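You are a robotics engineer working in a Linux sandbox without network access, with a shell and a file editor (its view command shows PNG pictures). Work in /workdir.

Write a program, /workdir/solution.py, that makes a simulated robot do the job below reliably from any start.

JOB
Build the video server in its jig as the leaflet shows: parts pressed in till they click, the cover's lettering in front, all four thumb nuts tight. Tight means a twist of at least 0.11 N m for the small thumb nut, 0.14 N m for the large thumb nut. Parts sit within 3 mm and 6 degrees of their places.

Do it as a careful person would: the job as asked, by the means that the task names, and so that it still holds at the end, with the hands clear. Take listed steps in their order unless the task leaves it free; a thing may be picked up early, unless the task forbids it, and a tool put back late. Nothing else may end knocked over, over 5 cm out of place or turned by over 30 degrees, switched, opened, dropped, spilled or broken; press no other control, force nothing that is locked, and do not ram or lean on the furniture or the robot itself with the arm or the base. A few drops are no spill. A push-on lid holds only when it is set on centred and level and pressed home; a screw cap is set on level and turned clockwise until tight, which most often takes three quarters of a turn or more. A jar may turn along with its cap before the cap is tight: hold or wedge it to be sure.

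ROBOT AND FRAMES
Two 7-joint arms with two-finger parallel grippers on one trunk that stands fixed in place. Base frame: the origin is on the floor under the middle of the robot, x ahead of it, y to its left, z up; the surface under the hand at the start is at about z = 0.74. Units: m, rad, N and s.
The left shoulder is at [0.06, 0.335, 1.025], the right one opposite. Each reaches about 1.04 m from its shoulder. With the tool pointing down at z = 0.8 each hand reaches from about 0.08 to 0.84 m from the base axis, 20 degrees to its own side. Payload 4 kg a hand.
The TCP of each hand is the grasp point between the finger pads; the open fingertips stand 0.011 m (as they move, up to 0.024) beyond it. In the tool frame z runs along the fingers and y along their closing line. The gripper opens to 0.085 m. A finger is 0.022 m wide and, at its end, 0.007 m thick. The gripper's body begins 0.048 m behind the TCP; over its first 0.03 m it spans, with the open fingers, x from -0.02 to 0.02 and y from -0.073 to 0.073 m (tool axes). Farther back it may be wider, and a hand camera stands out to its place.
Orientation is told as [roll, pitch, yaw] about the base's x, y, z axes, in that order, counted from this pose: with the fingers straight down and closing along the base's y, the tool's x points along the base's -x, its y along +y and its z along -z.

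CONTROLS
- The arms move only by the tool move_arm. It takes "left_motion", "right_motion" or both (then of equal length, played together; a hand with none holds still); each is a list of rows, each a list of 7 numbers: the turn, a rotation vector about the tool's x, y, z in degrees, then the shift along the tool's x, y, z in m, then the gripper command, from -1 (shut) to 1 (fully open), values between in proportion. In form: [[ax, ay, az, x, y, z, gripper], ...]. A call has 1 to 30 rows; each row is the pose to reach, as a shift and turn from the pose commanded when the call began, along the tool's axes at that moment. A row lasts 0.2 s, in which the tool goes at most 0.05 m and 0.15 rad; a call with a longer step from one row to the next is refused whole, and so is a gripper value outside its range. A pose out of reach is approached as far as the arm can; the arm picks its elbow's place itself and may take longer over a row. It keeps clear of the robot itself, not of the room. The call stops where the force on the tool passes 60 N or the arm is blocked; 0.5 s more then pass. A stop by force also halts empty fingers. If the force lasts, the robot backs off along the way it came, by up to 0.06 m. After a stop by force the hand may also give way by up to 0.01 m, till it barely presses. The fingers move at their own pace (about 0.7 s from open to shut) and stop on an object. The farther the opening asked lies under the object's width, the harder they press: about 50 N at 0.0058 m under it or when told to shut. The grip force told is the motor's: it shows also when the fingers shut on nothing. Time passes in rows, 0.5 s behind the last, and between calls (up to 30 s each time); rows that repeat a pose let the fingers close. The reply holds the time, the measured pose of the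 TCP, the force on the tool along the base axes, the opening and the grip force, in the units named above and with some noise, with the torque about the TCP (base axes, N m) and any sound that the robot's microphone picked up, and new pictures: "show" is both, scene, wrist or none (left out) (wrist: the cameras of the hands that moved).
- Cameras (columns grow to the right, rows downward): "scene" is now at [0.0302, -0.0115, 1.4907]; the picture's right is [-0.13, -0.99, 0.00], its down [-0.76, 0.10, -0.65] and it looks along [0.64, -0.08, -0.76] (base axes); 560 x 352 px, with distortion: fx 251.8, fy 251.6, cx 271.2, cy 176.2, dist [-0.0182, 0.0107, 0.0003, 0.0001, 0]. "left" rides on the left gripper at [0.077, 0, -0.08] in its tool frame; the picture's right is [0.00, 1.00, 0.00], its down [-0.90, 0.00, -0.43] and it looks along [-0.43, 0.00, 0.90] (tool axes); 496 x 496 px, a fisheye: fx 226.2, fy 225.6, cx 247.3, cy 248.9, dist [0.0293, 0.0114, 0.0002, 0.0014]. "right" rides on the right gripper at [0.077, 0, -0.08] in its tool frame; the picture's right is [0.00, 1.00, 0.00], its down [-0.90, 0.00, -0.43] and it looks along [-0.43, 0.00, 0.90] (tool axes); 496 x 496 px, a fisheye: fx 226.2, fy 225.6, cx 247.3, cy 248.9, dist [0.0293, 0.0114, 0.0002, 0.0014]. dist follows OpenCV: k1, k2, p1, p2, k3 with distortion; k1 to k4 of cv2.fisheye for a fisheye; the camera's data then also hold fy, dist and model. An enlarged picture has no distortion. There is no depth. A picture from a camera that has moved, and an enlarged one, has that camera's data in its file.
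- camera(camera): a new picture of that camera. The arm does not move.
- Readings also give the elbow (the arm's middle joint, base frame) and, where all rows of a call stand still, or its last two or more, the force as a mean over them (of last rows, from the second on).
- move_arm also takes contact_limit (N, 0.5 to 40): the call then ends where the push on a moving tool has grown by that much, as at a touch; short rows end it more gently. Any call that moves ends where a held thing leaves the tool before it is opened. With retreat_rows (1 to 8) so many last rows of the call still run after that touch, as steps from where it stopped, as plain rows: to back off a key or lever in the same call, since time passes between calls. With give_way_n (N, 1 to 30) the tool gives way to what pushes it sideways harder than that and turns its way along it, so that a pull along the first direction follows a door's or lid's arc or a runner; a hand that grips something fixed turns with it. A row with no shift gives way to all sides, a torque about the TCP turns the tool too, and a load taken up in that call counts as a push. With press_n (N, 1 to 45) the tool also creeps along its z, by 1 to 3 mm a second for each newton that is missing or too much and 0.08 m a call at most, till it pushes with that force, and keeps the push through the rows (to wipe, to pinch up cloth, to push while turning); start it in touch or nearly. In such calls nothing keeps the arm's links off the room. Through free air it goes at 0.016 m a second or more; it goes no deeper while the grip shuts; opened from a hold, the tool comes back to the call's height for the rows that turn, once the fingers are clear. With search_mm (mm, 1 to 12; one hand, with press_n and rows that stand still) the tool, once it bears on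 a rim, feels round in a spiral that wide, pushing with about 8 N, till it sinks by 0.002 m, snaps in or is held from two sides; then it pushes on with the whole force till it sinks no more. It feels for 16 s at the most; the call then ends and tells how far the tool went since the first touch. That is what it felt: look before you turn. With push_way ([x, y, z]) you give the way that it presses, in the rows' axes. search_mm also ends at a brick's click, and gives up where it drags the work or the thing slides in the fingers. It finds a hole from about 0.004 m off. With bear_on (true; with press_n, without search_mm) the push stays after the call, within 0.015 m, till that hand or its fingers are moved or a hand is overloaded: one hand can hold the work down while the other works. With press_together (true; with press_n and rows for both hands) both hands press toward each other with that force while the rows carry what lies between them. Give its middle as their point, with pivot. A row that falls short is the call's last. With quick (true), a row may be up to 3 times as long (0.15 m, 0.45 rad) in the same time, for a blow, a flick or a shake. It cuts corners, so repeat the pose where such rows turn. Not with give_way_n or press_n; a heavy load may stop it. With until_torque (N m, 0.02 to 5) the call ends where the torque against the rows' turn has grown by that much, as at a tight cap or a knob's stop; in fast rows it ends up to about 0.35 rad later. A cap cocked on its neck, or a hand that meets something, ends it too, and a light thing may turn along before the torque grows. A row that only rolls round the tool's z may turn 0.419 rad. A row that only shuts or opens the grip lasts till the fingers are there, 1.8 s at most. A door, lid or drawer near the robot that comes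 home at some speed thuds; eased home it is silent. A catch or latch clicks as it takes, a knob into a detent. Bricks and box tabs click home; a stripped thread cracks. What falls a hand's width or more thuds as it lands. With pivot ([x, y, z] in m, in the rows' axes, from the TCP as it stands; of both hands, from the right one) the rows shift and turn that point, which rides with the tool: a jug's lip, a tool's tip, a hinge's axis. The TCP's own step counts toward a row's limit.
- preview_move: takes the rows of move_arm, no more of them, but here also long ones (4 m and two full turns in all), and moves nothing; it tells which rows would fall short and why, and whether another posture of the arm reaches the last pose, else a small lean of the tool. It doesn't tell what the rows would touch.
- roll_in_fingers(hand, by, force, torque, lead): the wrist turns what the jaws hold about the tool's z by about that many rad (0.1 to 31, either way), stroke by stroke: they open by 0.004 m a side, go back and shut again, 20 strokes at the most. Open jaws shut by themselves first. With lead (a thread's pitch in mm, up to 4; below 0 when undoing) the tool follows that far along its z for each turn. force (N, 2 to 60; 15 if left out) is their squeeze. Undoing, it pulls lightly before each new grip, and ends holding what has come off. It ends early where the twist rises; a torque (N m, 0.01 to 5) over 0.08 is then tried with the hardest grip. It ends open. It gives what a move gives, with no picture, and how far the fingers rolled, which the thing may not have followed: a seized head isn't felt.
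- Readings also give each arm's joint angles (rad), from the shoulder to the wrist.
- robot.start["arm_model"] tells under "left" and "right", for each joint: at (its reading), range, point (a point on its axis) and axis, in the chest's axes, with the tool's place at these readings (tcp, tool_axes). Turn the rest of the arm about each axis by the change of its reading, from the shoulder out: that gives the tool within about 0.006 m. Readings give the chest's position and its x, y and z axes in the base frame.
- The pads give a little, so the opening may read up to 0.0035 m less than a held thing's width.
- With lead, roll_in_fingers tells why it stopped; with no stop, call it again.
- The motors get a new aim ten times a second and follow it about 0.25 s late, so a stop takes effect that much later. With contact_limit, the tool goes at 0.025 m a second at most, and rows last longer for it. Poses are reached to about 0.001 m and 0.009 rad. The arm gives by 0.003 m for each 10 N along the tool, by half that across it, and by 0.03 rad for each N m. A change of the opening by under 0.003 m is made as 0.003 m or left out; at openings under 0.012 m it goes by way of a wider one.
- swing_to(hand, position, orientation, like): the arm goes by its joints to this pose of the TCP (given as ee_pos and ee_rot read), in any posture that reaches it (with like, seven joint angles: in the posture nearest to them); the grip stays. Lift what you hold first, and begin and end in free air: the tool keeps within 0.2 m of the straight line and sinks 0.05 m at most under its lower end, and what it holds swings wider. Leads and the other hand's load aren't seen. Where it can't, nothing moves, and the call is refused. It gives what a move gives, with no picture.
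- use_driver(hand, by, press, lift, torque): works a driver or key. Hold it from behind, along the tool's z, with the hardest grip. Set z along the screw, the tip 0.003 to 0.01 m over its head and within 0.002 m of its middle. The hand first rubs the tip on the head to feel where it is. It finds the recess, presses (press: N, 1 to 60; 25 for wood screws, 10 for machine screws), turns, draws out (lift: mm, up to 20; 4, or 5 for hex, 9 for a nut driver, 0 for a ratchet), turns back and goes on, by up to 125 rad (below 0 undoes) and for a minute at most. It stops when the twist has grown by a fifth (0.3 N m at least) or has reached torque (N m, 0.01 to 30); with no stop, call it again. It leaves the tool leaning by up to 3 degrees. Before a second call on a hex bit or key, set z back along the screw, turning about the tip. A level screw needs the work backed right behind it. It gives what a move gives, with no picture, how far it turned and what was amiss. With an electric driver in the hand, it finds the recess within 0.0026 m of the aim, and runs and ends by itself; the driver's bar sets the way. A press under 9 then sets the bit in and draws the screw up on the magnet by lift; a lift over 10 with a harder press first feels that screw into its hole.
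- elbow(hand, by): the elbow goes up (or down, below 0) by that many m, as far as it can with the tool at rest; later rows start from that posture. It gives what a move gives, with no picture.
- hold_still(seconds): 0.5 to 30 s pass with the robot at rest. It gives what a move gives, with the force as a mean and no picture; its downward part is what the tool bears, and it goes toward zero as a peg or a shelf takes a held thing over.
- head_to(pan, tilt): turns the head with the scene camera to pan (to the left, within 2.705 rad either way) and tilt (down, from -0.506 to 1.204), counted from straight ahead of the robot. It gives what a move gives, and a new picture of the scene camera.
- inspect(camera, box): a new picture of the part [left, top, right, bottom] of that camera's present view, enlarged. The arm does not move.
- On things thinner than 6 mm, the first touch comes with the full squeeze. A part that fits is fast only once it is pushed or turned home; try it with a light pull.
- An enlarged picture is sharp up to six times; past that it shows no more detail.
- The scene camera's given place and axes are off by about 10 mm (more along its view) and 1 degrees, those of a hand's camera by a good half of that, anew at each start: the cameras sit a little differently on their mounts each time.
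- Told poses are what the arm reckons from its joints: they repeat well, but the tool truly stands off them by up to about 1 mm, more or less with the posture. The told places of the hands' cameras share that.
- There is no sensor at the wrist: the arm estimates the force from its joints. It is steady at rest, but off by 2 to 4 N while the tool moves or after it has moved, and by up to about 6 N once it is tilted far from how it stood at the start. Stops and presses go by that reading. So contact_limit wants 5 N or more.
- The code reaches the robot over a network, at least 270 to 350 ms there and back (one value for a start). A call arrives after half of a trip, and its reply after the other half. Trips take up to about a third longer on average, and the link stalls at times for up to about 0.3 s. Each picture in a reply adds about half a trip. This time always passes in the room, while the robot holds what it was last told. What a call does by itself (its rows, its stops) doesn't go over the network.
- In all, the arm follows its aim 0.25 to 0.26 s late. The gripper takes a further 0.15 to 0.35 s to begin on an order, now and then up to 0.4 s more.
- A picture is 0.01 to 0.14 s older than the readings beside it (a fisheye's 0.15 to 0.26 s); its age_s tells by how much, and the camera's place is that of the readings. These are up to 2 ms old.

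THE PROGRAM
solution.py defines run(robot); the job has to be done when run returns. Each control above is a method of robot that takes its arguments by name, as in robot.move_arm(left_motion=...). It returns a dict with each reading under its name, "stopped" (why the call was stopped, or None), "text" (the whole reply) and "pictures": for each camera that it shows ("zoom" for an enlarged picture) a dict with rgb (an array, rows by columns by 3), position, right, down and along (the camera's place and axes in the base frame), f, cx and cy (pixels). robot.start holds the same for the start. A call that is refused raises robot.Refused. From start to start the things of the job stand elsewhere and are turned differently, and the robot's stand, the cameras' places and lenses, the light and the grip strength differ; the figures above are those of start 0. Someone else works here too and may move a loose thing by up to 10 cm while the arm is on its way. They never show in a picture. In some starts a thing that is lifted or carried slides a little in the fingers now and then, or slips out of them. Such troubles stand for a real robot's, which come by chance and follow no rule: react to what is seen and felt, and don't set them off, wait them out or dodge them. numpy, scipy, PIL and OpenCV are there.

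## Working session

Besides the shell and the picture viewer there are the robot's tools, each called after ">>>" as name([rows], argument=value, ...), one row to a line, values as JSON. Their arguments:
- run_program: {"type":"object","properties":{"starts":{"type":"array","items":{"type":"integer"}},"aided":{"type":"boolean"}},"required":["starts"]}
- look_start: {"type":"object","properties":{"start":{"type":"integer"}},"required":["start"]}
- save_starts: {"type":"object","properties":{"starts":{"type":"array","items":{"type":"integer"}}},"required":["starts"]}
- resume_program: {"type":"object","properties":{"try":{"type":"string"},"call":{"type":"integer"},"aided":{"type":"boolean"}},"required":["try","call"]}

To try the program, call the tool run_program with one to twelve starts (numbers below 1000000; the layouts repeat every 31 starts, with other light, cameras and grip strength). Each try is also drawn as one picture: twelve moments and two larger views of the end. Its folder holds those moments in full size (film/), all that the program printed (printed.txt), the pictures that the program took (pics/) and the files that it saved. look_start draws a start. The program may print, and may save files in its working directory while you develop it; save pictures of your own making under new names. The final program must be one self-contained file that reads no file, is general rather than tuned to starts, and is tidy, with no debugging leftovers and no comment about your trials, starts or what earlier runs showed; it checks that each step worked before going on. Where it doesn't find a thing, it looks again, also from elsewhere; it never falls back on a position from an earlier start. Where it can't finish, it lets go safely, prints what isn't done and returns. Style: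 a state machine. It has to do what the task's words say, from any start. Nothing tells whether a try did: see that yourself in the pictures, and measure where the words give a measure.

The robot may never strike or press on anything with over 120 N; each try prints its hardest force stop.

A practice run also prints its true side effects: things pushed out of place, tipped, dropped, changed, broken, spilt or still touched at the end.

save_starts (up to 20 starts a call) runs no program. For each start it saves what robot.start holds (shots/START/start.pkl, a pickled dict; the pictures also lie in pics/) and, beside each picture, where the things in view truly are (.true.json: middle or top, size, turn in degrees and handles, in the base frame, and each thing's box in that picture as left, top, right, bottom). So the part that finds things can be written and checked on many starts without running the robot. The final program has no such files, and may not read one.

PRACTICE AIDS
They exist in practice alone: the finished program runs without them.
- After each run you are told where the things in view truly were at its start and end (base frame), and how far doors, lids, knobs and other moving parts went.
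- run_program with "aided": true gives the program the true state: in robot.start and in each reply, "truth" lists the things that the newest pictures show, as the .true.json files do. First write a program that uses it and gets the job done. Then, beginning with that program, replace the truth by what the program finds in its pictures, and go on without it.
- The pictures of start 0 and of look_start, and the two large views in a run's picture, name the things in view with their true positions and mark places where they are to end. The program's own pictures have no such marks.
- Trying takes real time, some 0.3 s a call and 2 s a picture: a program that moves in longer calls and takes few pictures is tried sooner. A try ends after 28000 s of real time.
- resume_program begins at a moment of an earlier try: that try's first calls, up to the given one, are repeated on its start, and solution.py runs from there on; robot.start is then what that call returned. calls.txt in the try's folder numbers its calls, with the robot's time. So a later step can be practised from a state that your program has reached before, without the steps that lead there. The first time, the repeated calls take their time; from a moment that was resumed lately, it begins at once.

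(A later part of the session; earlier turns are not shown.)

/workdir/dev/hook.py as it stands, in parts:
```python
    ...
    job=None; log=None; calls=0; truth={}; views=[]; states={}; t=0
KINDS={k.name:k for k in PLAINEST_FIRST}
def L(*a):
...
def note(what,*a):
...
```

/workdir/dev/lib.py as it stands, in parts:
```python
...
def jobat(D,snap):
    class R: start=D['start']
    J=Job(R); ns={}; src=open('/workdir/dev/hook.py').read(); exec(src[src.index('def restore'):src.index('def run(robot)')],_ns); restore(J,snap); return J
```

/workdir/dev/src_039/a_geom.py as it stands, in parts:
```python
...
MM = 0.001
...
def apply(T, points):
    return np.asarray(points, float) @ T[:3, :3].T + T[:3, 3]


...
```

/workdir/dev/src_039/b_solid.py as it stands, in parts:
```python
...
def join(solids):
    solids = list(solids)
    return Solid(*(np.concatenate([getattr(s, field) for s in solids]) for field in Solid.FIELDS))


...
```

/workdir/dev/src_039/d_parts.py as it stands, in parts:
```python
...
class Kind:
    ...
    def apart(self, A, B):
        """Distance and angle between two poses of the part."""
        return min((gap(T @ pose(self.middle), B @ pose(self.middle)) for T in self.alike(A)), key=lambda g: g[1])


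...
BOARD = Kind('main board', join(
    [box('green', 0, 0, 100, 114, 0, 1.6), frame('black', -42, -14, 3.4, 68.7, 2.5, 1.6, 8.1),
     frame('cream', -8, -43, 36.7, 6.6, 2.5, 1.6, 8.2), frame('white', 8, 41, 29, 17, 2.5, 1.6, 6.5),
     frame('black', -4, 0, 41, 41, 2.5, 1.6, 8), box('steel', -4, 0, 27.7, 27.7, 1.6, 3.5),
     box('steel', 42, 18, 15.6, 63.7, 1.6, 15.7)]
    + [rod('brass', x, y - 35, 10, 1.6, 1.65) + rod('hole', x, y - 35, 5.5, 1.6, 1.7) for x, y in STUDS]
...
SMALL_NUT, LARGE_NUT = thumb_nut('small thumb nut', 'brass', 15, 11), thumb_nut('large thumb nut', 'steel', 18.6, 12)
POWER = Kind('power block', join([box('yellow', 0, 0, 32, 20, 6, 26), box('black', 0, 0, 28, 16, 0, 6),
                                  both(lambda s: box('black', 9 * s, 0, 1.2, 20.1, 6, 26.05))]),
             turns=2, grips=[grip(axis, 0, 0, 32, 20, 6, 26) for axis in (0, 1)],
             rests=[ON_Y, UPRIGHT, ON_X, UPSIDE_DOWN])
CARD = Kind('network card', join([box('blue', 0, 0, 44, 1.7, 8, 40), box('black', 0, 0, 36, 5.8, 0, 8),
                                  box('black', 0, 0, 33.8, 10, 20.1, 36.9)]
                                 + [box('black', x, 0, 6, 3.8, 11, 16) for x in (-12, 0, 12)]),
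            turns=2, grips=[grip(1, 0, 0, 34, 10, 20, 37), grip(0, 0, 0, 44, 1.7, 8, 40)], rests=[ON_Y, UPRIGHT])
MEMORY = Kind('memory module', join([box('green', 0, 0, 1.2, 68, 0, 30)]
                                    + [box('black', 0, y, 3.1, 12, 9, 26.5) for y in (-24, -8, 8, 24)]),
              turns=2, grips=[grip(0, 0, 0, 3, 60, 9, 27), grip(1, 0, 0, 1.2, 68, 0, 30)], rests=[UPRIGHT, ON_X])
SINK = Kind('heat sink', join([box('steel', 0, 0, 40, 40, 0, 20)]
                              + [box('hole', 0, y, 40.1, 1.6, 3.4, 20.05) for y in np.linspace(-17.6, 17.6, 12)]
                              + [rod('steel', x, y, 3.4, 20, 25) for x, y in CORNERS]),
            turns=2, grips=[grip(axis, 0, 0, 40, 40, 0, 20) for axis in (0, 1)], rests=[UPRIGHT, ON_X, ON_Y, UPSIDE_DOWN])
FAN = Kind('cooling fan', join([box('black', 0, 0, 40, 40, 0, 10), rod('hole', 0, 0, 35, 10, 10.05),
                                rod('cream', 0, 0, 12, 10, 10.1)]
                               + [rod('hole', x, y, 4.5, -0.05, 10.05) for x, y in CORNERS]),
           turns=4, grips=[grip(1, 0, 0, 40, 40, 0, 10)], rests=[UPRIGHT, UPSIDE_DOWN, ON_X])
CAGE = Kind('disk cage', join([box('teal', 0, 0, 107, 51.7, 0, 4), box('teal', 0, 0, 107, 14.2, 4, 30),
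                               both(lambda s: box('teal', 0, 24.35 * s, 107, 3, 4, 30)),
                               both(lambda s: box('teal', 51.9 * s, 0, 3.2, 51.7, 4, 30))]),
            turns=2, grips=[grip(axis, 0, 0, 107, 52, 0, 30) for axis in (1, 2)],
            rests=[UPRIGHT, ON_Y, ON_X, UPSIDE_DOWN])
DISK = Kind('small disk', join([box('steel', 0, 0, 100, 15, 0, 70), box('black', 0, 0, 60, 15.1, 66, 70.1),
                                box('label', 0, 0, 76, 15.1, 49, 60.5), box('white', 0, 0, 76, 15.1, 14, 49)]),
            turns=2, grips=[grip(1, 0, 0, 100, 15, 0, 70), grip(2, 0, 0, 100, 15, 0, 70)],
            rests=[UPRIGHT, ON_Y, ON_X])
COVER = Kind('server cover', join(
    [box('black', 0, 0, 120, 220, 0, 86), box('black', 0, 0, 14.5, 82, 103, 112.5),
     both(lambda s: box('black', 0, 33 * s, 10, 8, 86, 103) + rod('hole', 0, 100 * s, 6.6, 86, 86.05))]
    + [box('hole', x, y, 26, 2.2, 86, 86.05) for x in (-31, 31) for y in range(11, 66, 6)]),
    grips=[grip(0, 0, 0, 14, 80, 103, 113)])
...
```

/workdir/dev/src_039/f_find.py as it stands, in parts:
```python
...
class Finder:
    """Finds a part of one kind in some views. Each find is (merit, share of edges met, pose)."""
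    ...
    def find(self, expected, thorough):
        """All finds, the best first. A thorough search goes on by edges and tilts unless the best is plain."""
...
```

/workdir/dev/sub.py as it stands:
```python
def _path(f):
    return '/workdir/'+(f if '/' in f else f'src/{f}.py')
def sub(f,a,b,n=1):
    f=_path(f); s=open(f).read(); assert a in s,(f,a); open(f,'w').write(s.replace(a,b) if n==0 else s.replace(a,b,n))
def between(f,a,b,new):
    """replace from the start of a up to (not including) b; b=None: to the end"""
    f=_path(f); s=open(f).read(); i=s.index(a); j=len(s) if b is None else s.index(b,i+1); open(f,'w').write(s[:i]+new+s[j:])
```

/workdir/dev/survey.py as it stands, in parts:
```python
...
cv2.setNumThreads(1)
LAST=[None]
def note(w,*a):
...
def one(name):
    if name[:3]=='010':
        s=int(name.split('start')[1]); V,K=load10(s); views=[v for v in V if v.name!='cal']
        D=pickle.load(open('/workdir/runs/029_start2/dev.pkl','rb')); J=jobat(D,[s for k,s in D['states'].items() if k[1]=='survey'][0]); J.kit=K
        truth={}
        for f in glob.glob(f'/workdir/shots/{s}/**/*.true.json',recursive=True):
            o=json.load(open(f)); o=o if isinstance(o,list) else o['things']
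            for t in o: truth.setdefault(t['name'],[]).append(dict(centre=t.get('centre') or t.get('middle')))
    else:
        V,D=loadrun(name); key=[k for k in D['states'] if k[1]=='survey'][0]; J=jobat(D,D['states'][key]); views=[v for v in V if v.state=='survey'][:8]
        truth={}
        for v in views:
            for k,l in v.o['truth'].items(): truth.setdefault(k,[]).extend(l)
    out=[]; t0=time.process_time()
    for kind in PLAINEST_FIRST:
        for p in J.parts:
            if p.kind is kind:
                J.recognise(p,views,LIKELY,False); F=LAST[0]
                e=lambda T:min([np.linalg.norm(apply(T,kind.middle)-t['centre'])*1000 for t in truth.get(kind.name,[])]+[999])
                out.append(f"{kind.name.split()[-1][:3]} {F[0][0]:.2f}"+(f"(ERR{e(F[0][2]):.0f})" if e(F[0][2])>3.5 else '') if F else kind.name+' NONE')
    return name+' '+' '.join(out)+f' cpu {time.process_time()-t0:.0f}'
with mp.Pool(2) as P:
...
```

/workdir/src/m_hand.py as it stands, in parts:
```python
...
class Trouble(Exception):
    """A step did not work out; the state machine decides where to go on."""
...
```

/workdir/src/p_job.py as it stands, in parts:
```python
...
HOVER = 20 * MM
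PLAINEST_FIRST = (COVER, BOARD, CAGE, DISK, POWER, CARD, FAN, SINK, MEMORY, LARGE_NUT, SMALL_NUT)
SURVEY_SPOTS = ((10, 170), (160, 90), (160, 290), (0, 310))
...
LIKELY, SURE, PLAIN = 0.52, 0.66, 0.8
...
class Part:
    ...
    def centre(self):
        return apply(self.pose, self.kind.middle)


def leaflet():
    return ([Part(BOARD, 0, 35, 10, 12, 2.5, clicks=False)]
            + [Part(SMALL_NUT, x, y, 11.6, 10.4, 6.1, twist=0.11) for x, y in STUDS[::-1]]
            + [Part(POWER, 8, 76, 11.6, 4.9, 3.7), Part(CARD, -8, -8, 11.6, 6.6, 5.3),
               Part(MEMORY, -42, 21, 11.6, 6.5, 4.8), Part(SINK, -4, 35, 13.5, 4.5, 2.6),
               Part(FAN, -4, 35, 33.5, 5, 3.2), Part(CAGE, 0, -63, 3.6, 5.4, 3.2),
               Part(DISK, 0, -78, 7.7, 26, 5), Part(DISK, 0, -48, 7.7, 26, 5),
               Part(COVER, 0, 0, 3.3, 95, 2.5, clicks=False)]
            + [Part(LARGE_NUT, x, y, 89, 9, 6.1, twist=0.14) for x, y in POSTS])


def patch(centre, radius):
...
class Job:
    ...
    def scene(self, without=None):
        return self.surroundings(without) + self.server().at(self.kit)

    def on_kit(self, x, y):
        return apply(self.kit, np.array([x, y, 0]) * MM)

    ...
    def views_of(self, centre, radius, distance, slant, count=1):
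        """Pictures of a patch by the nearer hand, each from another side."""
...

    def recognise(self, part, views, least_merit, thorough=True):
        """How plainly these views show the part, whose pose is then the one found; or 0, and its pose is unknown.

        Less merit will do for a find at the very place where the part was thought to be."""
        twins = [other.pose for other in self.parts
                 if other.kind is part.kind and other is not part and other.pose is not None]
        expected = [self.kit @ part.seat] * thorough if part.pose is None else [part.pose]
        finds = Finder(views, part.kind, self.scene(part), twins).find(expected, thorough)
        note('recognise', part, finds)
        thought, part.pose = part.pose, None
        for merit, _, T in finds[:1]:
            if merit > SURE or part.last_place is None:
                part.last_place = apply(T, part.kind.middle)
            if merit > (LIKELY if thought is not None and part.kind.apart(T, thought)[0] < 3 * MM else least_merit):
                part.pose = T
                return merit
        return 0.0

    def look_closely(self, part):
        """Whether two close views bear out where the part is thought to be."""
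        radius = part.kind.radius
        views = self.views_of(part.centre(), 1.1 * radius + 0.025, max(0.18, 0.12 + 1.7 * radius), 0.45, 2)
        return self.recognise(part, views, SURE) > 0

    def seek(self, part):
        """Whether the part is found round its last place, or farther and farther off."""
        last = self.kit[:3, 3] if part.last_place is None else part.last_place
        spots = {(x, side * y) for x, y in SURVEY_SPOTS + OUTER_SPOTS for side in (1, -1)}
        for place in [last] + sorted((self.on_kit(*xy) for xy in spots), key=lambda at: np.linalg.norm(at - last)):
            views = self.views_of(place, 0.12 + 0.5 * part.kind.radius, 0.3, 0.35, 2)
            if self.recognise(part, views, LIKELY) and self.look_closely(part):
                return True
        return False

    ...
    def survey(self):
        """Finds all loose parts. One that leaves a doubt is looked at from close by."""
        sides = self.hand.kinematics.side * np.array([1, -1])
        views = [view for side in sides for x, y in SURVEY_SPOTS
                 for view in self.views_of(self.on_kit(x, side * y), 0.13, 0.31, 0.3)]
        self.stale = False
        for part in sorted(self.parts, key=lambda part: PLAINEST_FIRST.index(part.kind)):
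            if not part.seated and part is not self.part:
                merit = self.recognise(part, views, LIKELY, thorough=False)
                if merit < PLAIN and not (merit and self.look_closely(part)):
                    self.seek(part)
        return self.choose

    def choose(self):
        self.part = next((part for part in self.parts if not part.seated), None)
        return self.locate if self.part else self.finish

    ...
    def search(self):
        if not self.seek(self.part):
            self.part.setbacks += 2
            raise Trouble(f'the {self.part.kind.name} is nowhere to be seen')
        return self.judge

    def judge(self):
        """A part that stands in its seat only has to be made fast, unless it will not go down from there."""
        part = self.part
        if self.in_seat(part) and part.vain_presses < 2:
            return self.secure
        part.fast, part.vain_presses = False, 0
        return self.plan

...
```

>>> run_program(starts=[13,14,16,0,2,8], aided=true)

```text
start 13: the program ran to its end; ended at 1697 s after 627 calls; force stops 0; side effects: none; picture: runs/040_start13/film.png
truly, at the start (base frame, m): main board middle [0.73, -0.04, 0.766], turned -90.0 degrees; server cover middle [0.74, 0.165, 0.804], turned -90.0 degrees; small thumb nut middle [0.589, 0.1, 0.753], turned 67.0 degrees; small thumb nut middle [0.58, 0.13, 0.753], turned -90.0 degrees; heat sink middle [0.689, -0.183, 0.76], turned 84.0 degrees; memory module middle [0.635, 0.11, 0.763], turned -90.0 degrees; network card middle [0.628, 0.297, 0.753], turned 41.0 degrees; power block middle [0.574, 0.295, 0.758], turned 82.0 degrees; cooling fan middle [0.682, -0.436, 0.753], turned -157.0 degrees; disk cage middle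 [0.73, -0.25, 0.763], turned -90.0 degrees; small disk middle [0.735, -0.33, 0.783], turned -90.0 degrees; small disk middle [0.735, -0.39, 0.783], turned -90.0 degrees; large thumb nut middle [0.606, -0.216, 0.754], turned -143.0 degrees; large thumb nut middle [0.613, -0.291, 0.754], turned 32.0 degrees; server chassis middle [0.58, -0.07, 0.797], turned -90.0 degrees; server kit board middle [0.655, -0.07, 0.749], turned -90.0 degrees
truly, at the end (base frame, m): main board middle [0.579, -0.036, 0.766], turned -90.0 degrees; server cover middle [0.58, -0.071, 0.808], turned -90.0 degrees; small thumb nut middle [0.548, 0.0, 0.765], turned 43.0 degrees; small thumb nut middle [0.612, -0.076, 0.765], turned -107.0 degrees; memory module middle [0.537, -0.05, 0.775], turned -90.0 degrees; disk cage middle [0.58, -0.132, 0.767], turned -90.0 degrees; small disk middle [0.58, -0.147, 0.791], turned -90.0 degrees; large thumb nut middle [0.58, 0.03, 0.843], turned -166.0 degrees; large thumb nut middle [0.58, -0.17, 0.843], turned 16.0 degrees
Trouble: the small thumb nut has moved
Trouble: the small thumb nut is not where it was
The server is built.
seated 14 calls 627 pics 112 cpu 198

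start 14: the program ran to its end; ended at 1647 s after 610 calls; force stops 0; side effects: none; picture: runs/040_start14/film.png
truly, at the start (base frame, m): main board middle [0.729, -0.017, 0.766], turned 171.0 degrees; server cover middle [0.74, 0.165, 0.804], turned -90.0 degrees; small thumb nut middle [0.592, 0.114, 0.753], turned -64.0 degrees; small thumb nut middle [0.577, 0.149, 0.753], turned 176.0 degrees; heat sink middle [0.744, -0.134, 0.76], turned 12.0 degrees; memory module middle [0.635, 0.11, 0.763], turned -90.0 degrees; network card middle [0.629, 0.237, 0.753], turned 6.0 degrees; power block middle [0.566, 0.28, 0.758], turned -34.0 degrees; cooling fan middle [0.586, -0.384, 0.753], turned 61.0 degrees; disk cage middle [0.73, -0.25, 0.763], turned -90.0 degrees; small disk middle [0.735, -0.33, 0.783], turned -90.0 degrees; small disk middle [0.735, -0.39, 0.783], turned -90.0 degrees; large thumb nut middle [0.6, -0.225, 0.754], turned -90.0 degrees; large thumb nut middle [0.6, -0.275, 0.754], turned -90.0 degrees; server chassis middle [0.58, -0.07, 0.797], turned -90.0 degrees; server kit board middle [0.655, -0.07, 0.749], turned -90.0 degrees
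truly, at the end (base frame, m): main board middle [0.579, -0.036, 0.766], turned -90.0 degrees; server cover middle [0.58, -0.071, 0.808], turned -90.0 degrees; small thumb nut middle [0.612, -0.076, 0.765], turned -84.0 degrees; small thumb nut middle [0.548, 0.0, 0.765], turned 143.0 degrees; memory module middle [0.537, -0.05, 0.775], turned -90.0 degrees; large thumb nut middle [0.58, -0.17, 0.843], turned -101.0 degrees; large thumb nut middle [0.58, 0.03, 0.843], turned -104.0 degrees
The server is built.
seated 14 calls 610 pics 107 cpu 166

start 16: the program ran to its end; ended at 1780 s after 655 calls; force stops 0; side effects: none; picture: runs/040_start16/film.png
truly, at the start (base frame, m): main board middle [0.73, -0.04, 0.766], turned -90.0 degrees; server cover middle [0.74, 0.165, 0.804], turned -90.0 degrees; small thumb nut middle [0.58, 0.08, 0.753], turned -90.0 degrees; small thumb nut middle [0.58, 0.13, 0.753], turned -90.0 degrees; heat sink middle [0.735, -0.186, 0.76], turned -17.0 degrees; memory module middle [0.635, 0.11, 0.763], turned -90.0 degrees; network card middle [0.592, 0.288, 0.753], turned 50.0 degrees; power block middle [0.674, 0.319, 0.753], turned 114.0 degrees; cooling fan middle [0.584, -0.341, 0.753], turned 170.0 degrees; disk cage middle [0.73, -0.25, 0.763], turned -90.0 degrees; small disk middle [0.735, -0.33, 0.783], turned -90.0 degrees; small disk middle [0.735, -0.39, 0.783], turned -90.0 degrees; large thumb nut middle [0.6, -0.225, 0.754], turned -90.0 degrees; large thumb nut middle [0.6, -0.275, 0.754], turned -90.0 degrees; server chassis middle [0.58, -0.07, 0.797], turned -90.0 degrees; server kit board middle [0.655, -0.07, 0.749], turned -90.0 degrees
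truly, at the end (base frame, m): main board middle [0.58, -0.036, 0.766], turned -90.0 degrees; server cover middle [0.581, -0.071, 0.808], turned -90.0 degrees; small thumb nut middle [0.612, -0.076, 0.765], turned -131.0 degrees; small thumb nut middle [0.549, 0.0, 0.765], turned -121.0 degrees; memory module middle [0.538, -0.05, 0.775], turned -91.0 degrees; power block middle [0.588, 0.005, 0.773], turned 89.0 degrees; large thumb nut middle [0.58, -0.17, 0.843], turned -100.0 degrees; large thumb nut middle [0.581, 0.03, 0.843], turned -111.0 degrees
Trouble: the disk cage does not seem to be in its place
The server is built.
seated 14 calls 655 pics 115 cpu 183

start 0: the program ran to its end; ended at 1740 s after 629 calls; force stops 0; side effects: none; picture: runs/040_start0/film.png
truly, at the start (base frame, m): main board middle [0.742, -0.051, 0.766], turned 89.0 degrees; server cover middle [0.74, 0.165, 0.804], turned -90.0 degrees; small thumb nut middle [0.58, 0.08, 0.753], turned -90.0 degrees; small thumb nut middle [0.593, 0.116, 0.753], turned -134.0 degrees; heat sink middle [0.715, -0.16, 0.76], turned -90.0 degrees; memory module middle [0.635, 0.11, 0.763], turned -90.0 degrees; network card middle [0.546, 0.303, 0.752], turned 108.0 degrees; power block middle [0.616, 0.316, 0.752], turned 84.0 degrees; cooling fan middle [0.63, -0.411, 0.753], turned -49.0 degrees; disk cage middle [0.751, -0.252, 0.763], turned 117.0 degrees; small disk middle [0.735, -0.33, 0.783], turned -90.0 degrees; small disk middle [0.735, -0.39, 0.783], turned -90.0 degrees; large thumb nut middle [0.6, -0.225, 0.754], turned -90.0 degrees; large thumb nut middle [0.6, -0.275, 0.754], turned -90.0 degrees; server chassis middle [0.58, -0.07, 0.797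], turned -90.0 degrees; server kit board middle [0.655, -0.07, 0.749], turned -90.0 degrees
truly, at the end (base frame, m): main board middle [0.579, -0.035, 0.766], turned -90.0 degrees; server cover middle [0.58, -0.07, 0.808], turned -90.0 degrees; small thumb nut middle [0.612, -0.075, 0.765], turned -152.0 degrees; small thumb nut middle [0.548, 0.001, 0.765], turned -152.0 degrees; heat sink middle [0.575, -0.035, 0.774], turned -90.0 degrees; memory module middle [0.537, -0.049, 0.775], turned -90.0 degrees; power block middle [0.587, 0.006, 0.773], turned 90.0 degrees; large thumb nut middle [0.579, -0.169, 0.843], turned -127.0 degrees; large thumb nut middle [0.58, 0.031, 0.843], turned -104.0 degrees
Trouble: the power block has moved
The server is built.
seated 14 calls 629 pics 112 cpu 187

start 2: the program ran to its end; ended at 2630 s after 1038 calls; force stops 0; side effects: none; picture: runs/040_start2/film.png
truly, at the start (base frame, m): main board middle [0.73, -0.04, 0.766], turned -90.0 degrees; server cover middle [0.74, 0.165, 0.804], turned -90.0 degrees; small thumb nut middle [0.582, 0.101, 0.753], turned -93.0 degrees; small thumb nut middle [0.58, 0.13, 0.753], turned -90.0 degrees; heat sink middle [0.715, -0.16, 0.76], turned -90.0 degrees; memory module middle [0.635, 0.11, 0.763], turned -90.0 degrees; network card middle [0.573, 0.171, 0.753], turned -67.0 degrees; power block middle [0.633, 0.231, 0.758], turned -145.0 degrees; cooling fan middle [0.613, -0.413, 0.753], turned 2.0 degrees; disk cage middle [0.73, -0.25, 0.763], turned -90.0 degrees; small disk middle [0.735, -0.33, 0.783], turned -90.0 degrees; small disk middle [0.735, -0.39, 0.783], turned -90.0 degrees; large thumb nut middle [0.614, -0.227,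 0.754], turned -26.0 degrees; large thumb nut middle [0.619, -0.271, 0.754], turned -175.0 degrees; server chassis middle [0.58, -0.07, 0.797], turned -90.0 degrees; server kit board middle [0.655, -0.07, 0.749], turned -90.0 degrees
truly, at the end (base frame, m): main board middle [0.58, -0.035, 0.766], turned -90.0 degrees; server cover middle [0.58, -0.07, 0.808], turned -90.0 degrees; small thumb nut middle [0.612, -0.076, 0.765], turned -178.0 degrees; heat sink middle [0.576, -0.035, 0.774], turned -90.0 degrees; memory module middle [0.538, -0.049, 0.775], turned -90.0 degrees; disk cage middle [0.58, -0.132, 0.767], turned -90.0 degrees; small disk middle [0.58, -0.147, 0.791], turned -90.0 degrees; large thumb nut middle [0.58, -0.17, 0.843], turned -41.0 degrees; large thumb nut middle [0.581, 0.03, 0.843], turned 112.0 degrees
Trouble: the small thumb nut has moved
Trouble: the fingers missed the small thumb nut
Trouble: the small thumb nut is not where it was
Trouble: the fingers missed the small thumb nut
Trouble: the small thumb nut is not where it was
The server is built.
seated 14 calls 1038 pics 238 cpu 458

start 8: the program ran to its end; ended at 1878 s after 689 calls; force stops 0; side effects: none; picture: runs/040_start8/film.png
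truly, at the start (base frame, m): main board middle [0.73, -0.04, 0.766], turned -90.0 degrees; server cover middle [0.74, 0.165, 0.804], turned -90.0 degrees; small thumb nut middle [0.599, 0.061, 0.753], turned 5.0 degrees; small thumb nut middle [0.58, 0.13, 0.753], turned -90.0 degrees; heat sink middle [0.705, -0.183, 0.76], turned 43.0 degrees; memory module middle [0.635, 0.11, 0.763], turned -90.0 degrees; network card middle [0.69, 0.297, 0.753], turned 96.0 degrees; power block middle [0.6, 0.251, 0.758], turned -16.0 degrees; cooling fan middle [0.745, -0.443, 0.752], turned -37.0 degrees; disk cage middle [0.707, -0.259, 0.763], turned -83.0 degrees; small disk middle [0.735, -0.33, 0.783], turned -90.0 degrees; small disk middle [0.735, -0.39, 0.783], turned -90.0 degrees; large thumb nut middle [0.6, -0.225, 0.754], turned -90.0 degrees; large thumb nut middle [0.61, -0.276, 0.754], turned 0.0 degrees; server chassis middle [0.58, -0.07, 0.797], turned -90.0 degrees; server kit board middle [0.655, -0.07, 0.749], turned -90.0 degrees
truly, at the end (base frame, m): main board middle [0.58, -0.035, 0.766], turned -90.0 degrees; server cover middle [0.58, -0.07, 0.808], turned -90.0 degrees; small thumb nut middle [0.549, 0.001, 0.765], turned -65.0 degrees; small thumb nut middle [0.612, -0.075, 0.765], turned -111.0 degrees; heat sink middle [0.576, -0.035, 0.774], turned 90.0 degrees; memory module middle [0.538, -0.049, 0.775], turned -90.0 degrees; large thumb nut middle [0.58, -0.169, 0.843], turned -111.0 degrees; large thumb nut middle [0.581, 0.031, 0.843], turned -27.0 degrees
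Trouble: the hand did not get through: stopped in row 4 (right hand): the held thing left the tool; the commanded pose is now the measured one
The server is built.
seated 14 calls 689 pics 127 cpu 254
```

```bash
cd /workdir && N=110 W=150 dev/lr 040_start2 40 480 'recognise|TROUBLE|plan|gripp|pregrasp|in hand' | sed 's/# recognise/R/; s/small thumb nut/snut/; s/tool \[.*w /w /' 
```

```text
[71 144s] R server cover 0.75/0.70 0.45/0.36 0.28/0.23 err [ 1.   -0.22 -2.99] tilt 0/0
[78 166s] R server cover 1.07/0.68 1.06/0.67 1.06/0.67 err [-0.03  0.51 -1.27] tilt 0/0
[78 166s] R main board 1.18/0.77 0.50/0.26 0.43/0.28 err [ 0.16 -0.19 -0.34] tilt 0/0
[78 166s] R disk cage 1.00/0.71 0.85/0.82 0.80/0.81 err [-0.36 -0.02 -0.68] tilt 1/0
[78 166s] R small disk 1.02/0.85 0.80/0.66 0.46/0.40 err [-0.22 -0.26 -0.11] tilt 0/0
[78 166s] R small disk 0.79/0.66 0.41/0.68 0.40/0.61 err [-0.59 -0.63  1.49] tilt 1/0
[85 211s] R small disk 1.05/0.82 1.04/0.82 0.10/0.23 err [-0.01 -0.46 -0.09] tilt 0/0
[85 211s] R power block 1.03/0.75 0.64/0.56 0.57/0.45 err [ 0.49 -0.36  0.  ] tilt 90/90
[85 211s] R network card 1.13/0.73 0.56/0.46 0.54/0.34 err [ 0.97 -0.18 -0.05] tilt 90/90
[85 211s] R cooling fan 1.12/0.84 0.99/0.84 0.96/0.85 err [-0.05 -0.08 -0.14] tilt 0/0
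[85 211s] R heat sink 1.37/0.85 0.96/0.50 0.80/0.48 err [ 0.52 -0.1   0.38] tilt 0/0
[85 211s] R memory module 0.71/0.60 0.64/0.61 0.15/0.25 err [-3.34  1.    7.44] tilt 0/0
[92 253s] R memory module 0.86/0.60 0.86/0.60 0.81/0.63 err [-0.19 -0.44  0.23] tilt 1/0
[92 253s] R large thumb nut 1.17/0.87 1.04/0.68 0.96/0.64 err [-0.08 -0.17  0.05] tilt 0/0
[92 253s] R large thumb nut 0.87/0.51 0.85/0.55 0.77/0.41 err [-31.64 328.09  -0.22] tilt 180/0
[92 253s] R snut 1.04/0.78 0.85/0.56 0.82/0.55 err [ 0.28 -0.29  0.56] tilt 0/0
[92 253s] R snut 0.69/0.49 0.45/0.35 0.38/0.35 err [  36.58 -372.25   -0.55] tilt 0/0
[99 283s] R snut 0.60/0.90 0.59/0.90 0.57/0.89 err [  24.94 -322.34   25.87] tilt 14/0
[105 298s] R snut 0.88/0.56 0.84/0.50 0.73/0.42 err [  36.95 -372.39    0.59] tilt 0/0
[111 309s] R snut 0.54/0.81 0.49/0.74 0.47/0.78 err [  29.84 -325.2    22.36] tilt 23/0
[117 322s] R snut 0.86/0.53 0.84/0.50 0.72/0.49 err [  36.68 -372.12    1.13] tilt 0/0
[123 334s] R snut 0.54/0.81 0.53/0.79 0.47/0.63 err [  29.87 -325.19   21.39] tilt 20/0
[129 347s] R snut 0.78/0.58 0.77/0.55 0.72/0.47 err [  36.82 -371.97    5.22] tilt 27/0
[135 359s] R snut 0.60/0.88 0.58/0.84 0.50/0.38 err [  29.04 -324.39   27.95] tilt 21/0
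[141 374s] R snut 0.71/0.49 0.69/0.41 0.67/0.40 err [  36.94 -372.23    0.53] tilt 0/0
[149 397s] R snut 0.61/0.39 0.61/0.40 0.53/0.38 err [  37.2  -372.9     6.24] tilt 28/0
[155 411s] R snut 0.24/0.58 0.13/0.56 0.10/0.56 err [ 104.46 -126.53   20.87] tilt 90/0
[161 423s] R snut 0.35/0.42 0.34/0.45 0.33/0.41 err [  -1.6  -228.97    8.16] tilt 90/0
[167 438s] R snut 0.28/0.39 0.25/0.29 0.25/0.29 err [ -76.65 -538.27    2.74] tilt 90/0
[173 449s] R snut 0.26/0.33 0.23/0.00 0.19/0.00 err [ -43.93 -148.96    9.21] tilt 85/0
[179 460s] R snut 0.29/0.52 0.24/0.47 0.18/0.59 err [  28.82 -515.84   12.83] tilt 90/0
[185 473s] R snut 0.41/0.38 0.38/0.64 0.37/0.58 err [  30.71 -520.96   12.8 ] tilt 90/0
[192 489s] R snut 0.33/0.26 0.24/0.24 0.24/0.24 err [162.51  20.87 114.18] tilt 90/0
[198 502s] R snut 0.05/0.38 -0.02/0.00 -0.03/0.00 err [-32.85 -95.82   8.38] tilt 27/0
[204 514s] R snut 0.45/0.43 0.43/0.55 0.41/0.42 err [ 1.26 -0.32 11.73] tilt 126/0
[210 526s] R snut 0.27/0.51 0.24/0.34 0.18/0.66 err [156.88  -0.53 114.17] tilt 90/0
[216 538s] R snut 0.32/0.59 0.31/0.37 0.28/0.31 err [-0.96  1.73  8.45] tilt 135/0
[222 553s] R snut 0.06/0.23 0.01/0.16 -0.06/0.00 err [-30.71  55.06   2.97] tilt 90/0
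[228 565s] R snut 0.09/0.31 0.08/0.26 0.07/0.43 err [ 63.18 169.23  -5.02] tilt 90/0
[234 576s] R snut 0.15/0.38 0.02/0.31 -0.03/0.33 err [ 19.24 178.74   1.4 ] tilt 122/0
[241 592s] R main board 1.29/0.77 1.29/0.77 0.60/0.35 err [ 0.04 -0.3  -0.26] tilt 0/0
[241 592s] # plan main board right w 46.0  [ 0. 35. 10.] tilts [15, 15]
[244 605s] # pregrasp main board 0.79 [-0.07 -0.31 -0.21 -0.    0.03 -0.04] err [-0.03 -0.61 -0.46] tilt 0/0
[246 610s] # gripped main board 0.0456 0.046 40.2
[250 616s] # in hand main board 0.72 [-0.06  0.11  0.1  -0.05 -0.12 -0.06] err [ 0.33 -0.71 -0.45] tilt 0/1
[263 641s] R snut 1.04/0.84 1.04/0.84 0.72/0.52 err [ 0.28 -0.25  0.35] tilt 0/0
[263 641s] # plan snut left w 15.0  [32.  -6.  16.6] tilts [0, 0]
[266 647s] # pregrasp snut 0.82 [-0.12  0.03 -0.   -0.01  0.01 -0.  ] err [ 0.16 -0.22  0.35] tilt 0/0
[268 652s] # gripped snut 0.0147 0.015 41.3
[272 658s] # in hand snut 0.83 [-0.01 -0.01  0.01  0.01 -0.28 -0.  ] err [-0.17  0.06  0.44] tilt 0/0
[317 833s] R snut 0.93/0.57 0.92/0.57 0.82/0.50 err [   6.31 -195.26  -11.3 ] tilt 0/0
[323 846s] R snut 0.62/0.90 0.60/0.77 0.60/0.77 err [  -3.52 -149.05    8.12] tilt 20/0
[329 859s] R snut 0.93/0.67 0.84/0.49 0.72/0.52 err [   6.25 -195.17  -11.1 ] tilt 0/0
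[335 872s] R snut 0.57/0.86 0.56/0.79 0.53/0.80 err [  -3.38 -149.15    7.78] tilt 22/0
[341 885s] R snut 0.82/0.53 0.80/0.54 0.80/0.55 err [   6.82 -192.8    -9.73] tilt 27/0
[347 900s] R snut 0.57/0.74 0.56/0.79 0.54/0.61 err [  -3.08 -148.4     9.98] tilt 25/0
[353 914s] R snut 0.76/0.63 0.72/0.60 0.70/0.81 err [   6.98 -195.83   -5.67] tilt 14/0
[361 936s] R snut 0.64/0.41 0.63/0.40 0.62/0.40 err [   5.68 -195.48   -5.79] tilt 26/0
[361 936s] # plan snut right w 15.0  [-32.   70.   16.6] tilts [26, 0]
[364 949s] # pregrasp snut 0.21 [-0.8  -0.22  0.04  0.   -0.03 -0.47] err [   4.86 -195.71   -5.75] tilt 26/0
[364 949s] !! TROUBLE the snut has moved
[375 966s] R snut 0.59/0.38 0.56/0.39 0.56/0.39 err [   5.95 -194.77   -6.57] tilt 26/0
[375 966s] # plan snut right w 15.0  [-32.   70.   16.6] tilts [26, 0]
[378 976s] # pregrasp snut 0.33 [ 2.33  0.58 -0.09  0.01 -0.   -0.11] err [   8.28 -194.19   -6.66] tilt 26/0
[380 982s] # gripped snut 0.0 0.015 30.7
[380 982s] !! TROUBLE the fingers missed the snut
[391 1000s] R snut 0.55/0.82 0.51/0.37 0.46/0.55 err [  -1.45 -147.82   11.21] tilt 18/0
[391 1000s] !! TROUBLE the snut is not where it was
[400 1019s] R snut 0.95/0.57 0.95/0.57 0.86/0.54 err [   1.16 -187.99  -11.61] tilt 0/0
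[406 1034s] R snut 0.31/0.29 0.31/0.31 0.26/0.32 err [   1.93 -190.11  -11.15] tilt 0/0
[412 1047s] R snut 0.92/0.65 0.84/0.50 0.83/0.59 err [   1.09 -187.8   -11.28] tilt 0/0
[418 1058s] R snut 0.31/0.29 0.31/0.32 0.27/0.33 err [   1.99 -189.77  -10.73] tilt 0/0
[424 1073s] R snut 0.96/0.65 0.92/0.59 0.82/0.51 err [  -0.24 -188.36   -6.54] tilt 17/0
[430 1084s] R snut 0.54/0.39 0.54/0.39 0.53/0.41 err [   0.94 -188.14   -6.74] tilt 23/0
[430 1084s] # plan snut right w 15.0  [-32.   70.   16.6] tilts [23, 0]
[433 1095s] # pregrasp snut 0.32 [-2.59 -0.33 -0.19 -0.01  0.01 -0.13] err [  -1.65 -188.46   -6.94] tilt 23/0
[435 1100s] # gripped snut 0.0 0.015 33.1
[435 1100s] !! TROUBLE the fingers missed the snut
[465 1143s] R server cover 0.80/0.66 0.77/0.66 0.47/0.37 err [-0.27  0.15 -1.05] tilt 1/0
[465 1143s] R disk cage 0.96/0.75 0.96/0.75 0.78/0.81 err [ 0.25 -0.23 -0.65] tilt 0/0
[465 1143s] R small disk 0.88/0.65 0.88/0.65 0.50/0.72 err [ 0.14 -0.27  0.04] tilt 0/0
[465 1143s] R small disk 1.02/0.82 1.02/0.82 0.33/0.34 err [ 0.42 -0.33 -0.19] tilt 0/0
[465 1143s] R power block 1.11/0.83 1.10/0.83 0.95/0.79 err [ 0.03 -0.54 -0.4 ] tilt 90/90
[465 1143s] R network card 1.11/0.74 1.11/0.74 0.44/0.33 err [-0.71 -0.16 -0.09] tilt 90/90
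[465 1143s] R cooling fan 1.25/0.80 1.25/0.80 1.12/0.80 err [ 0.19  0.07 -0.22] tilt 0/0
[465 1143s] R heat sink 1.24/0.87 1.22/0.87 0.88/0.76 err [-0.17 -0.05  0.11] tilt 0/0
[465 1143s] R memory module 0.55/0.61 0.45/0.78 -0.22/0.16 err [-0.11 12.95  0.59] tilt 1/0
[471 1182s] R memory module 0.87/0.64 0.87/0.64 0.84/0.64 err [ 0.03 -0.33 -0.05] tilt 0/0
[471 1182s] R large thumb nut 1.13/0.86 0.97/0.68 0.95/0.62 err [ 0.07 -0.08 -0.44] tilt 0/0
[471 1182s] R large thumb nut 0.94/0.85 0.80/0.65 0.77/0.66 err [-0.    0.07 -0.37] tilt 0/0
[478 1208s] R snut 0.27/0.77 0.20/0.52 0.20/0.43 err [  -1.11 -152.29  -15.84] tilt 21/0
[478 1208s] !! TROUBLE the snut is not where it was
```

View /workdir/runs/040_start2/film.png

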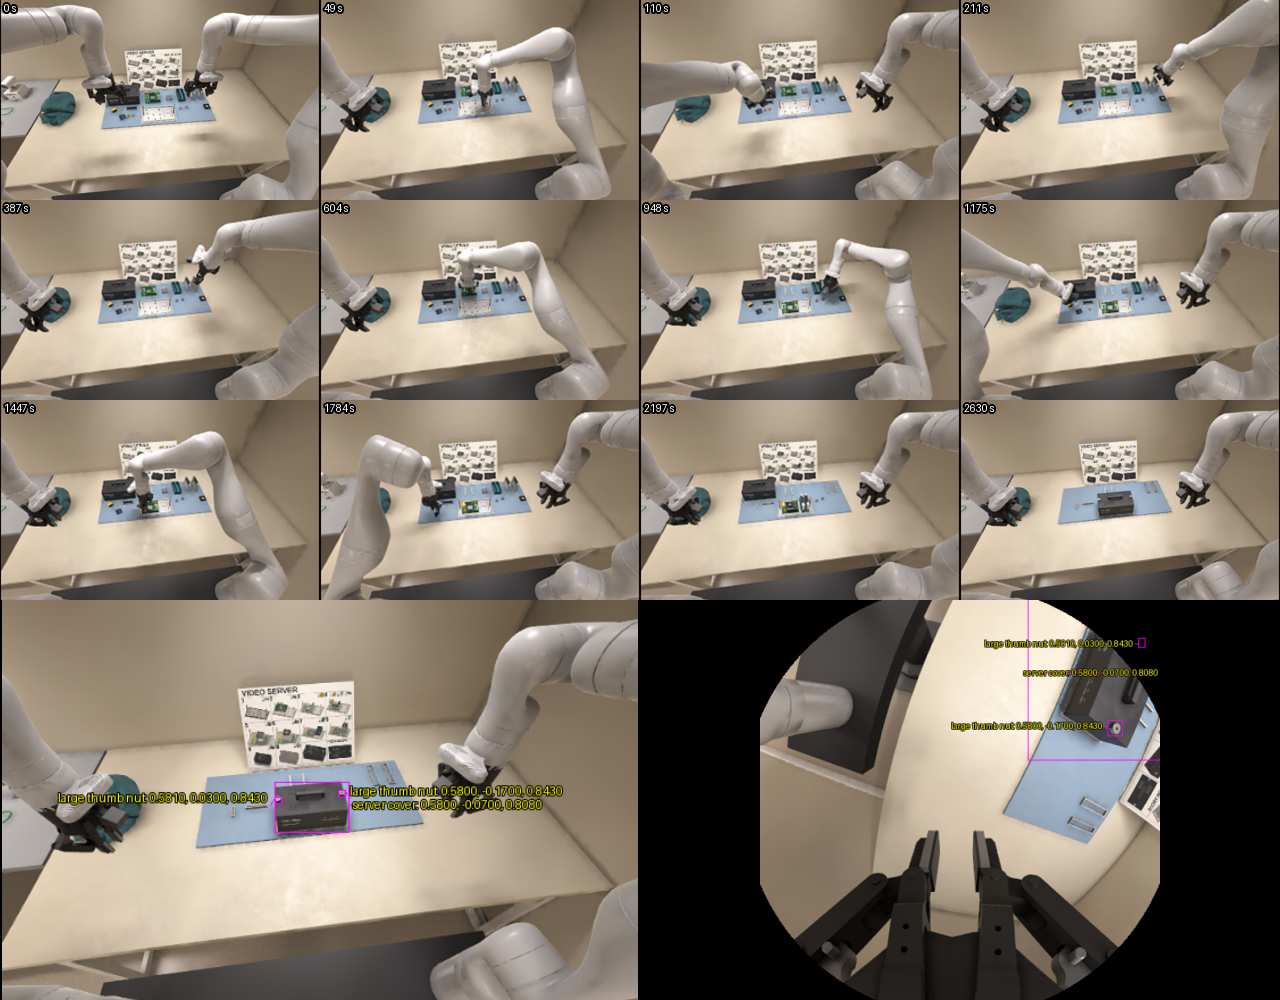

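```bash
cd /workdir && cat > dev/p.py <<'EOF'
exec(open('/workdir/dev/sub.py').read())
sub('p_job',"PLAINEST_FIRST = (COVER, BOARD, CAGE, DISK, POWER, CARD, FAN, SINK, MEMORY, LARGE_NUT, SMALL_NUT)",
"PLAINEST_FIRST = ([COVER], [BOARD], [CAGE], [DISK], [POWER], [CARD], [FAN], [SINK], [MEMORY], [LARGE_NUT, SMALL_NUT])")
between('p_job',"    def recognise(","    def look_closely",'''    def best_find(self, part, views, thorough):
        """The merit and the pose of what is most like the part in these views."""
        twins = [other.pose for other in self.parts
                 if other.kind is part.kind and other is not part and other.pose is not None]
        expected = [self.kit @ part.seat] * thorough if part.pose is None else [part.pose]
        finds = Finder(views, part.kind, self.scene(part), twins).find(expected, thorough)
        note('recognise', part, finds)
        return (finds[0][0], finds[0][2]) if finds else (0.0, None)

''')
sub('p_job',"        return self.recognise(part, views, SURE) > 0\n","        return part.accept(*self.best_find(part, views, thorough=True), SURE)\n")
sub('p_job',"            if self.recognise(part, views, LIKELY) and self.look_closely(part):","            if part.accept(*self.best_find(part, views, thorough=True), LIKELY) and self.look_closely(part):")
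sub('p_job','''        return apply(self.pose, self.kind.middle)
''','''        return apply(self.pose, self.kind.middle)

    def accept(self, merit, T, least_merit):
        """Takes a find as the part's pose if it has merit enough; else the pose is unknown. Returns which.

        Less merit will do for a find at the very place where the part was thought to be."""
        if T is not None:
            if merit > SURE or self.last_place is None:
                self.last_place = apply(T, self.kind.middle)
            if self.pose is not None and self.kind.apart(T, self.pose)[0] < 3 * MM:
                least_merit = LIKELY
        self.pose = T if merit > least_merit else None
        return self.pose is not None
''')
between('p_job','        """Finds all loose parts. One',"    def choose",'''        """Finds all loose parts. Of kinds that look alike, the better find is taken first. What leaves a doubt is
        looked at from close by."""
        sides = self.hand.kinematics.side * np.array([1, -1])
        views = [view for side in sides for x, y in SURVEY_SPOTS
                 for view in self.views_of(self.on_kit(x, side * y), 0.13, 0.31, 0.3)]
        wanted = [part for part in self.parts if not part.seated and (part is not self.part or part.pose is None)]
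        self.stale = False
        for kinds in PLAINEST_FIRST:
            while rivals := {part.kind: part for part in wanted if part.kind in kinds}:
                finds = [(*self.best_find(part, views, thorough=False), part) for part in rivals.values()]
                merit, T, part = max(finds, key=lambda find: find[0])
                wanted.remove(part)
                if not (part.accept(merit, T, LIKELY) and (merit > PLAIN or self.look_closely(part))):
                    self.seek(part)
        return self.choose

''')
between('p_job',"        if not self.seek(self.part):","    def judge",'''        """A part that is nowhere to be seen may have been taken for another one, so that all are then found anew."""
        if self.seek(self.part):
            return self.judge
        for part in self.parts:
            part.pose = part.pose if part.seated else None
        self.part.setbacks += 2
        self.stale = True
        raise Trouble(f'the {self.part.kind.name} is nowhere to be seen')

''')
sub('dev/hook.py',"KINDS={k.name:k for k in PLAINEST_FIRST}","KINDS={k.name:k for ks in PLAINEST_FIRST for k in ks}")
between('dev/survey.py',"    for kind in PLAINEST_FIRST:","    return name+",'''    wanted=list(J.parts)
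    for kinds in PLAINEST_FIRST:
        if ONLY and kinds[0] is not LARGE_NUT and name[:3]!='010':
            S=[s for k,s in D['states'].items() if k[1]=='choose'][0]
            for p,d in zip(J.parts,S['parts']):
                if p.kind in kinds: p.pose=d['pose']
            continue
        while rivals:={p.kind:p for p in wanted if p.kind in kinds}:
            finds=[(*J.best_find(p,views,False),p) for p in rivals.values()]
            merit,T,p=max(finds,key=lambda f:f[0]); wanted.remove(p); p.accept(merit,T,LIKELY); kind=p.kind
            e=lambda T,kind:min([np.linalg.norm(apply(T,kind.middle)-t['centre'])*1000 for t in truth.get(kind.name,[])]+[999])
            out.append('/'.join(f"{q.kind.name[:3]} {m:.2f}"+(f"(ERR{e(U,q.kind):.0f})" if U is not None and e(U,q.kind)>3.5 else '') for m,U,q in sorted(finds,key=lambda f:-f[0]))+';')
''')
sub('dev/survey.py',"LAST=[None]","LAST=[None]; ONLY=os.environ.get('ONLY')")
EOF
python dev/p.py && python --version && export OMP_NUM_THREADS=1 OPENBLAS_NUM_THREADS=1 && ONLY=1 timeout 570 python dev/survey.py 040_start{2,13,14,16,0,8} 039_start{7,17,18} 038_start{11,3,5,6} 037_start{12,15,9}
```

```text
Python 3.13.15
040_start2 lar 1.17/sma 1.04; sma 1.04/lar 0.86(ERR330); sma 1.02/lar 0.91; lar 0.91; cpu 19
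040_start13 lar 1.17/sma 1.02; lar 1.17/sma 1.02; sma 1.02; sma 0.89; cpu 15
040_start14 sma 1.10/lar 1.08; lar 1.08/sma 1.04; lar 1.06/sma 1.04; sma 1.04; cpu 16
040_start16 lar 1.07/sma 0.97; lar 1.02/sma 0.97; sma 0.97; sma 0.95; cpu 16
040_start0 lar 1.17/sma 1.09; sma 1.09/lar 1.02; sma 1.08/lar 1.02; lar 1.02; cpu 19
040_start8 lar 1.16/sma 1.04; sma 1.04/lar 1.00; lar 1.00/sma 0.90; sma 0.90; cpu 19
039_start7 lar 1.07/sma 1.05; sma 1.05/lar 1.05; lar 1.05/sma 0.91; sma 0.91; cpu 22
039_start17 sma 1.10/lar 1.06; lar 1.06/sma 1.04; sma 1.04/lar 0.98; lar 0.98; cpu 16
039_start18 lar 1.15/sma 1.06; lar 1.15/sma 1.06; sma 1.06; sma 1.05; cpu 13
038_start11 lar 1.09/sma 1.09; sma 1.09/lar 1.07; lar 1.07/sma 1.06; sma 1.06; cpu 19
038_start3 lar 1.21/sma 1.11; lar 1.17/sma 1.11; sma 1.11; sma 1.10; cpu 16
038_start5 lar 1.16/sma 1.07; sma 1.07/lar 1.00; sma 1.05/lar 1.00; lar 1.00; cpu 20
038_start6 lar 1.16/sma 1.05; sma 1.05/lar 1.02; sma 1.02/lar 1.02; lar 1.02; cpu 19
037_start12 lar 1.19/sma 1.07; lar 1.16/sma 1.07; sma 1.07; sma 1.04; cpu 18
037_start15 lar 1.16/sma 1.10; sma 1.10/lar 1.03; sma 1.07/lar 1.03; lar 1.03; cpu 19
037_start9 lar 1.18/sma 1.09; lar 1.17/sma 1.09; sma 1.09; sma 1.05; cpu 17
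```

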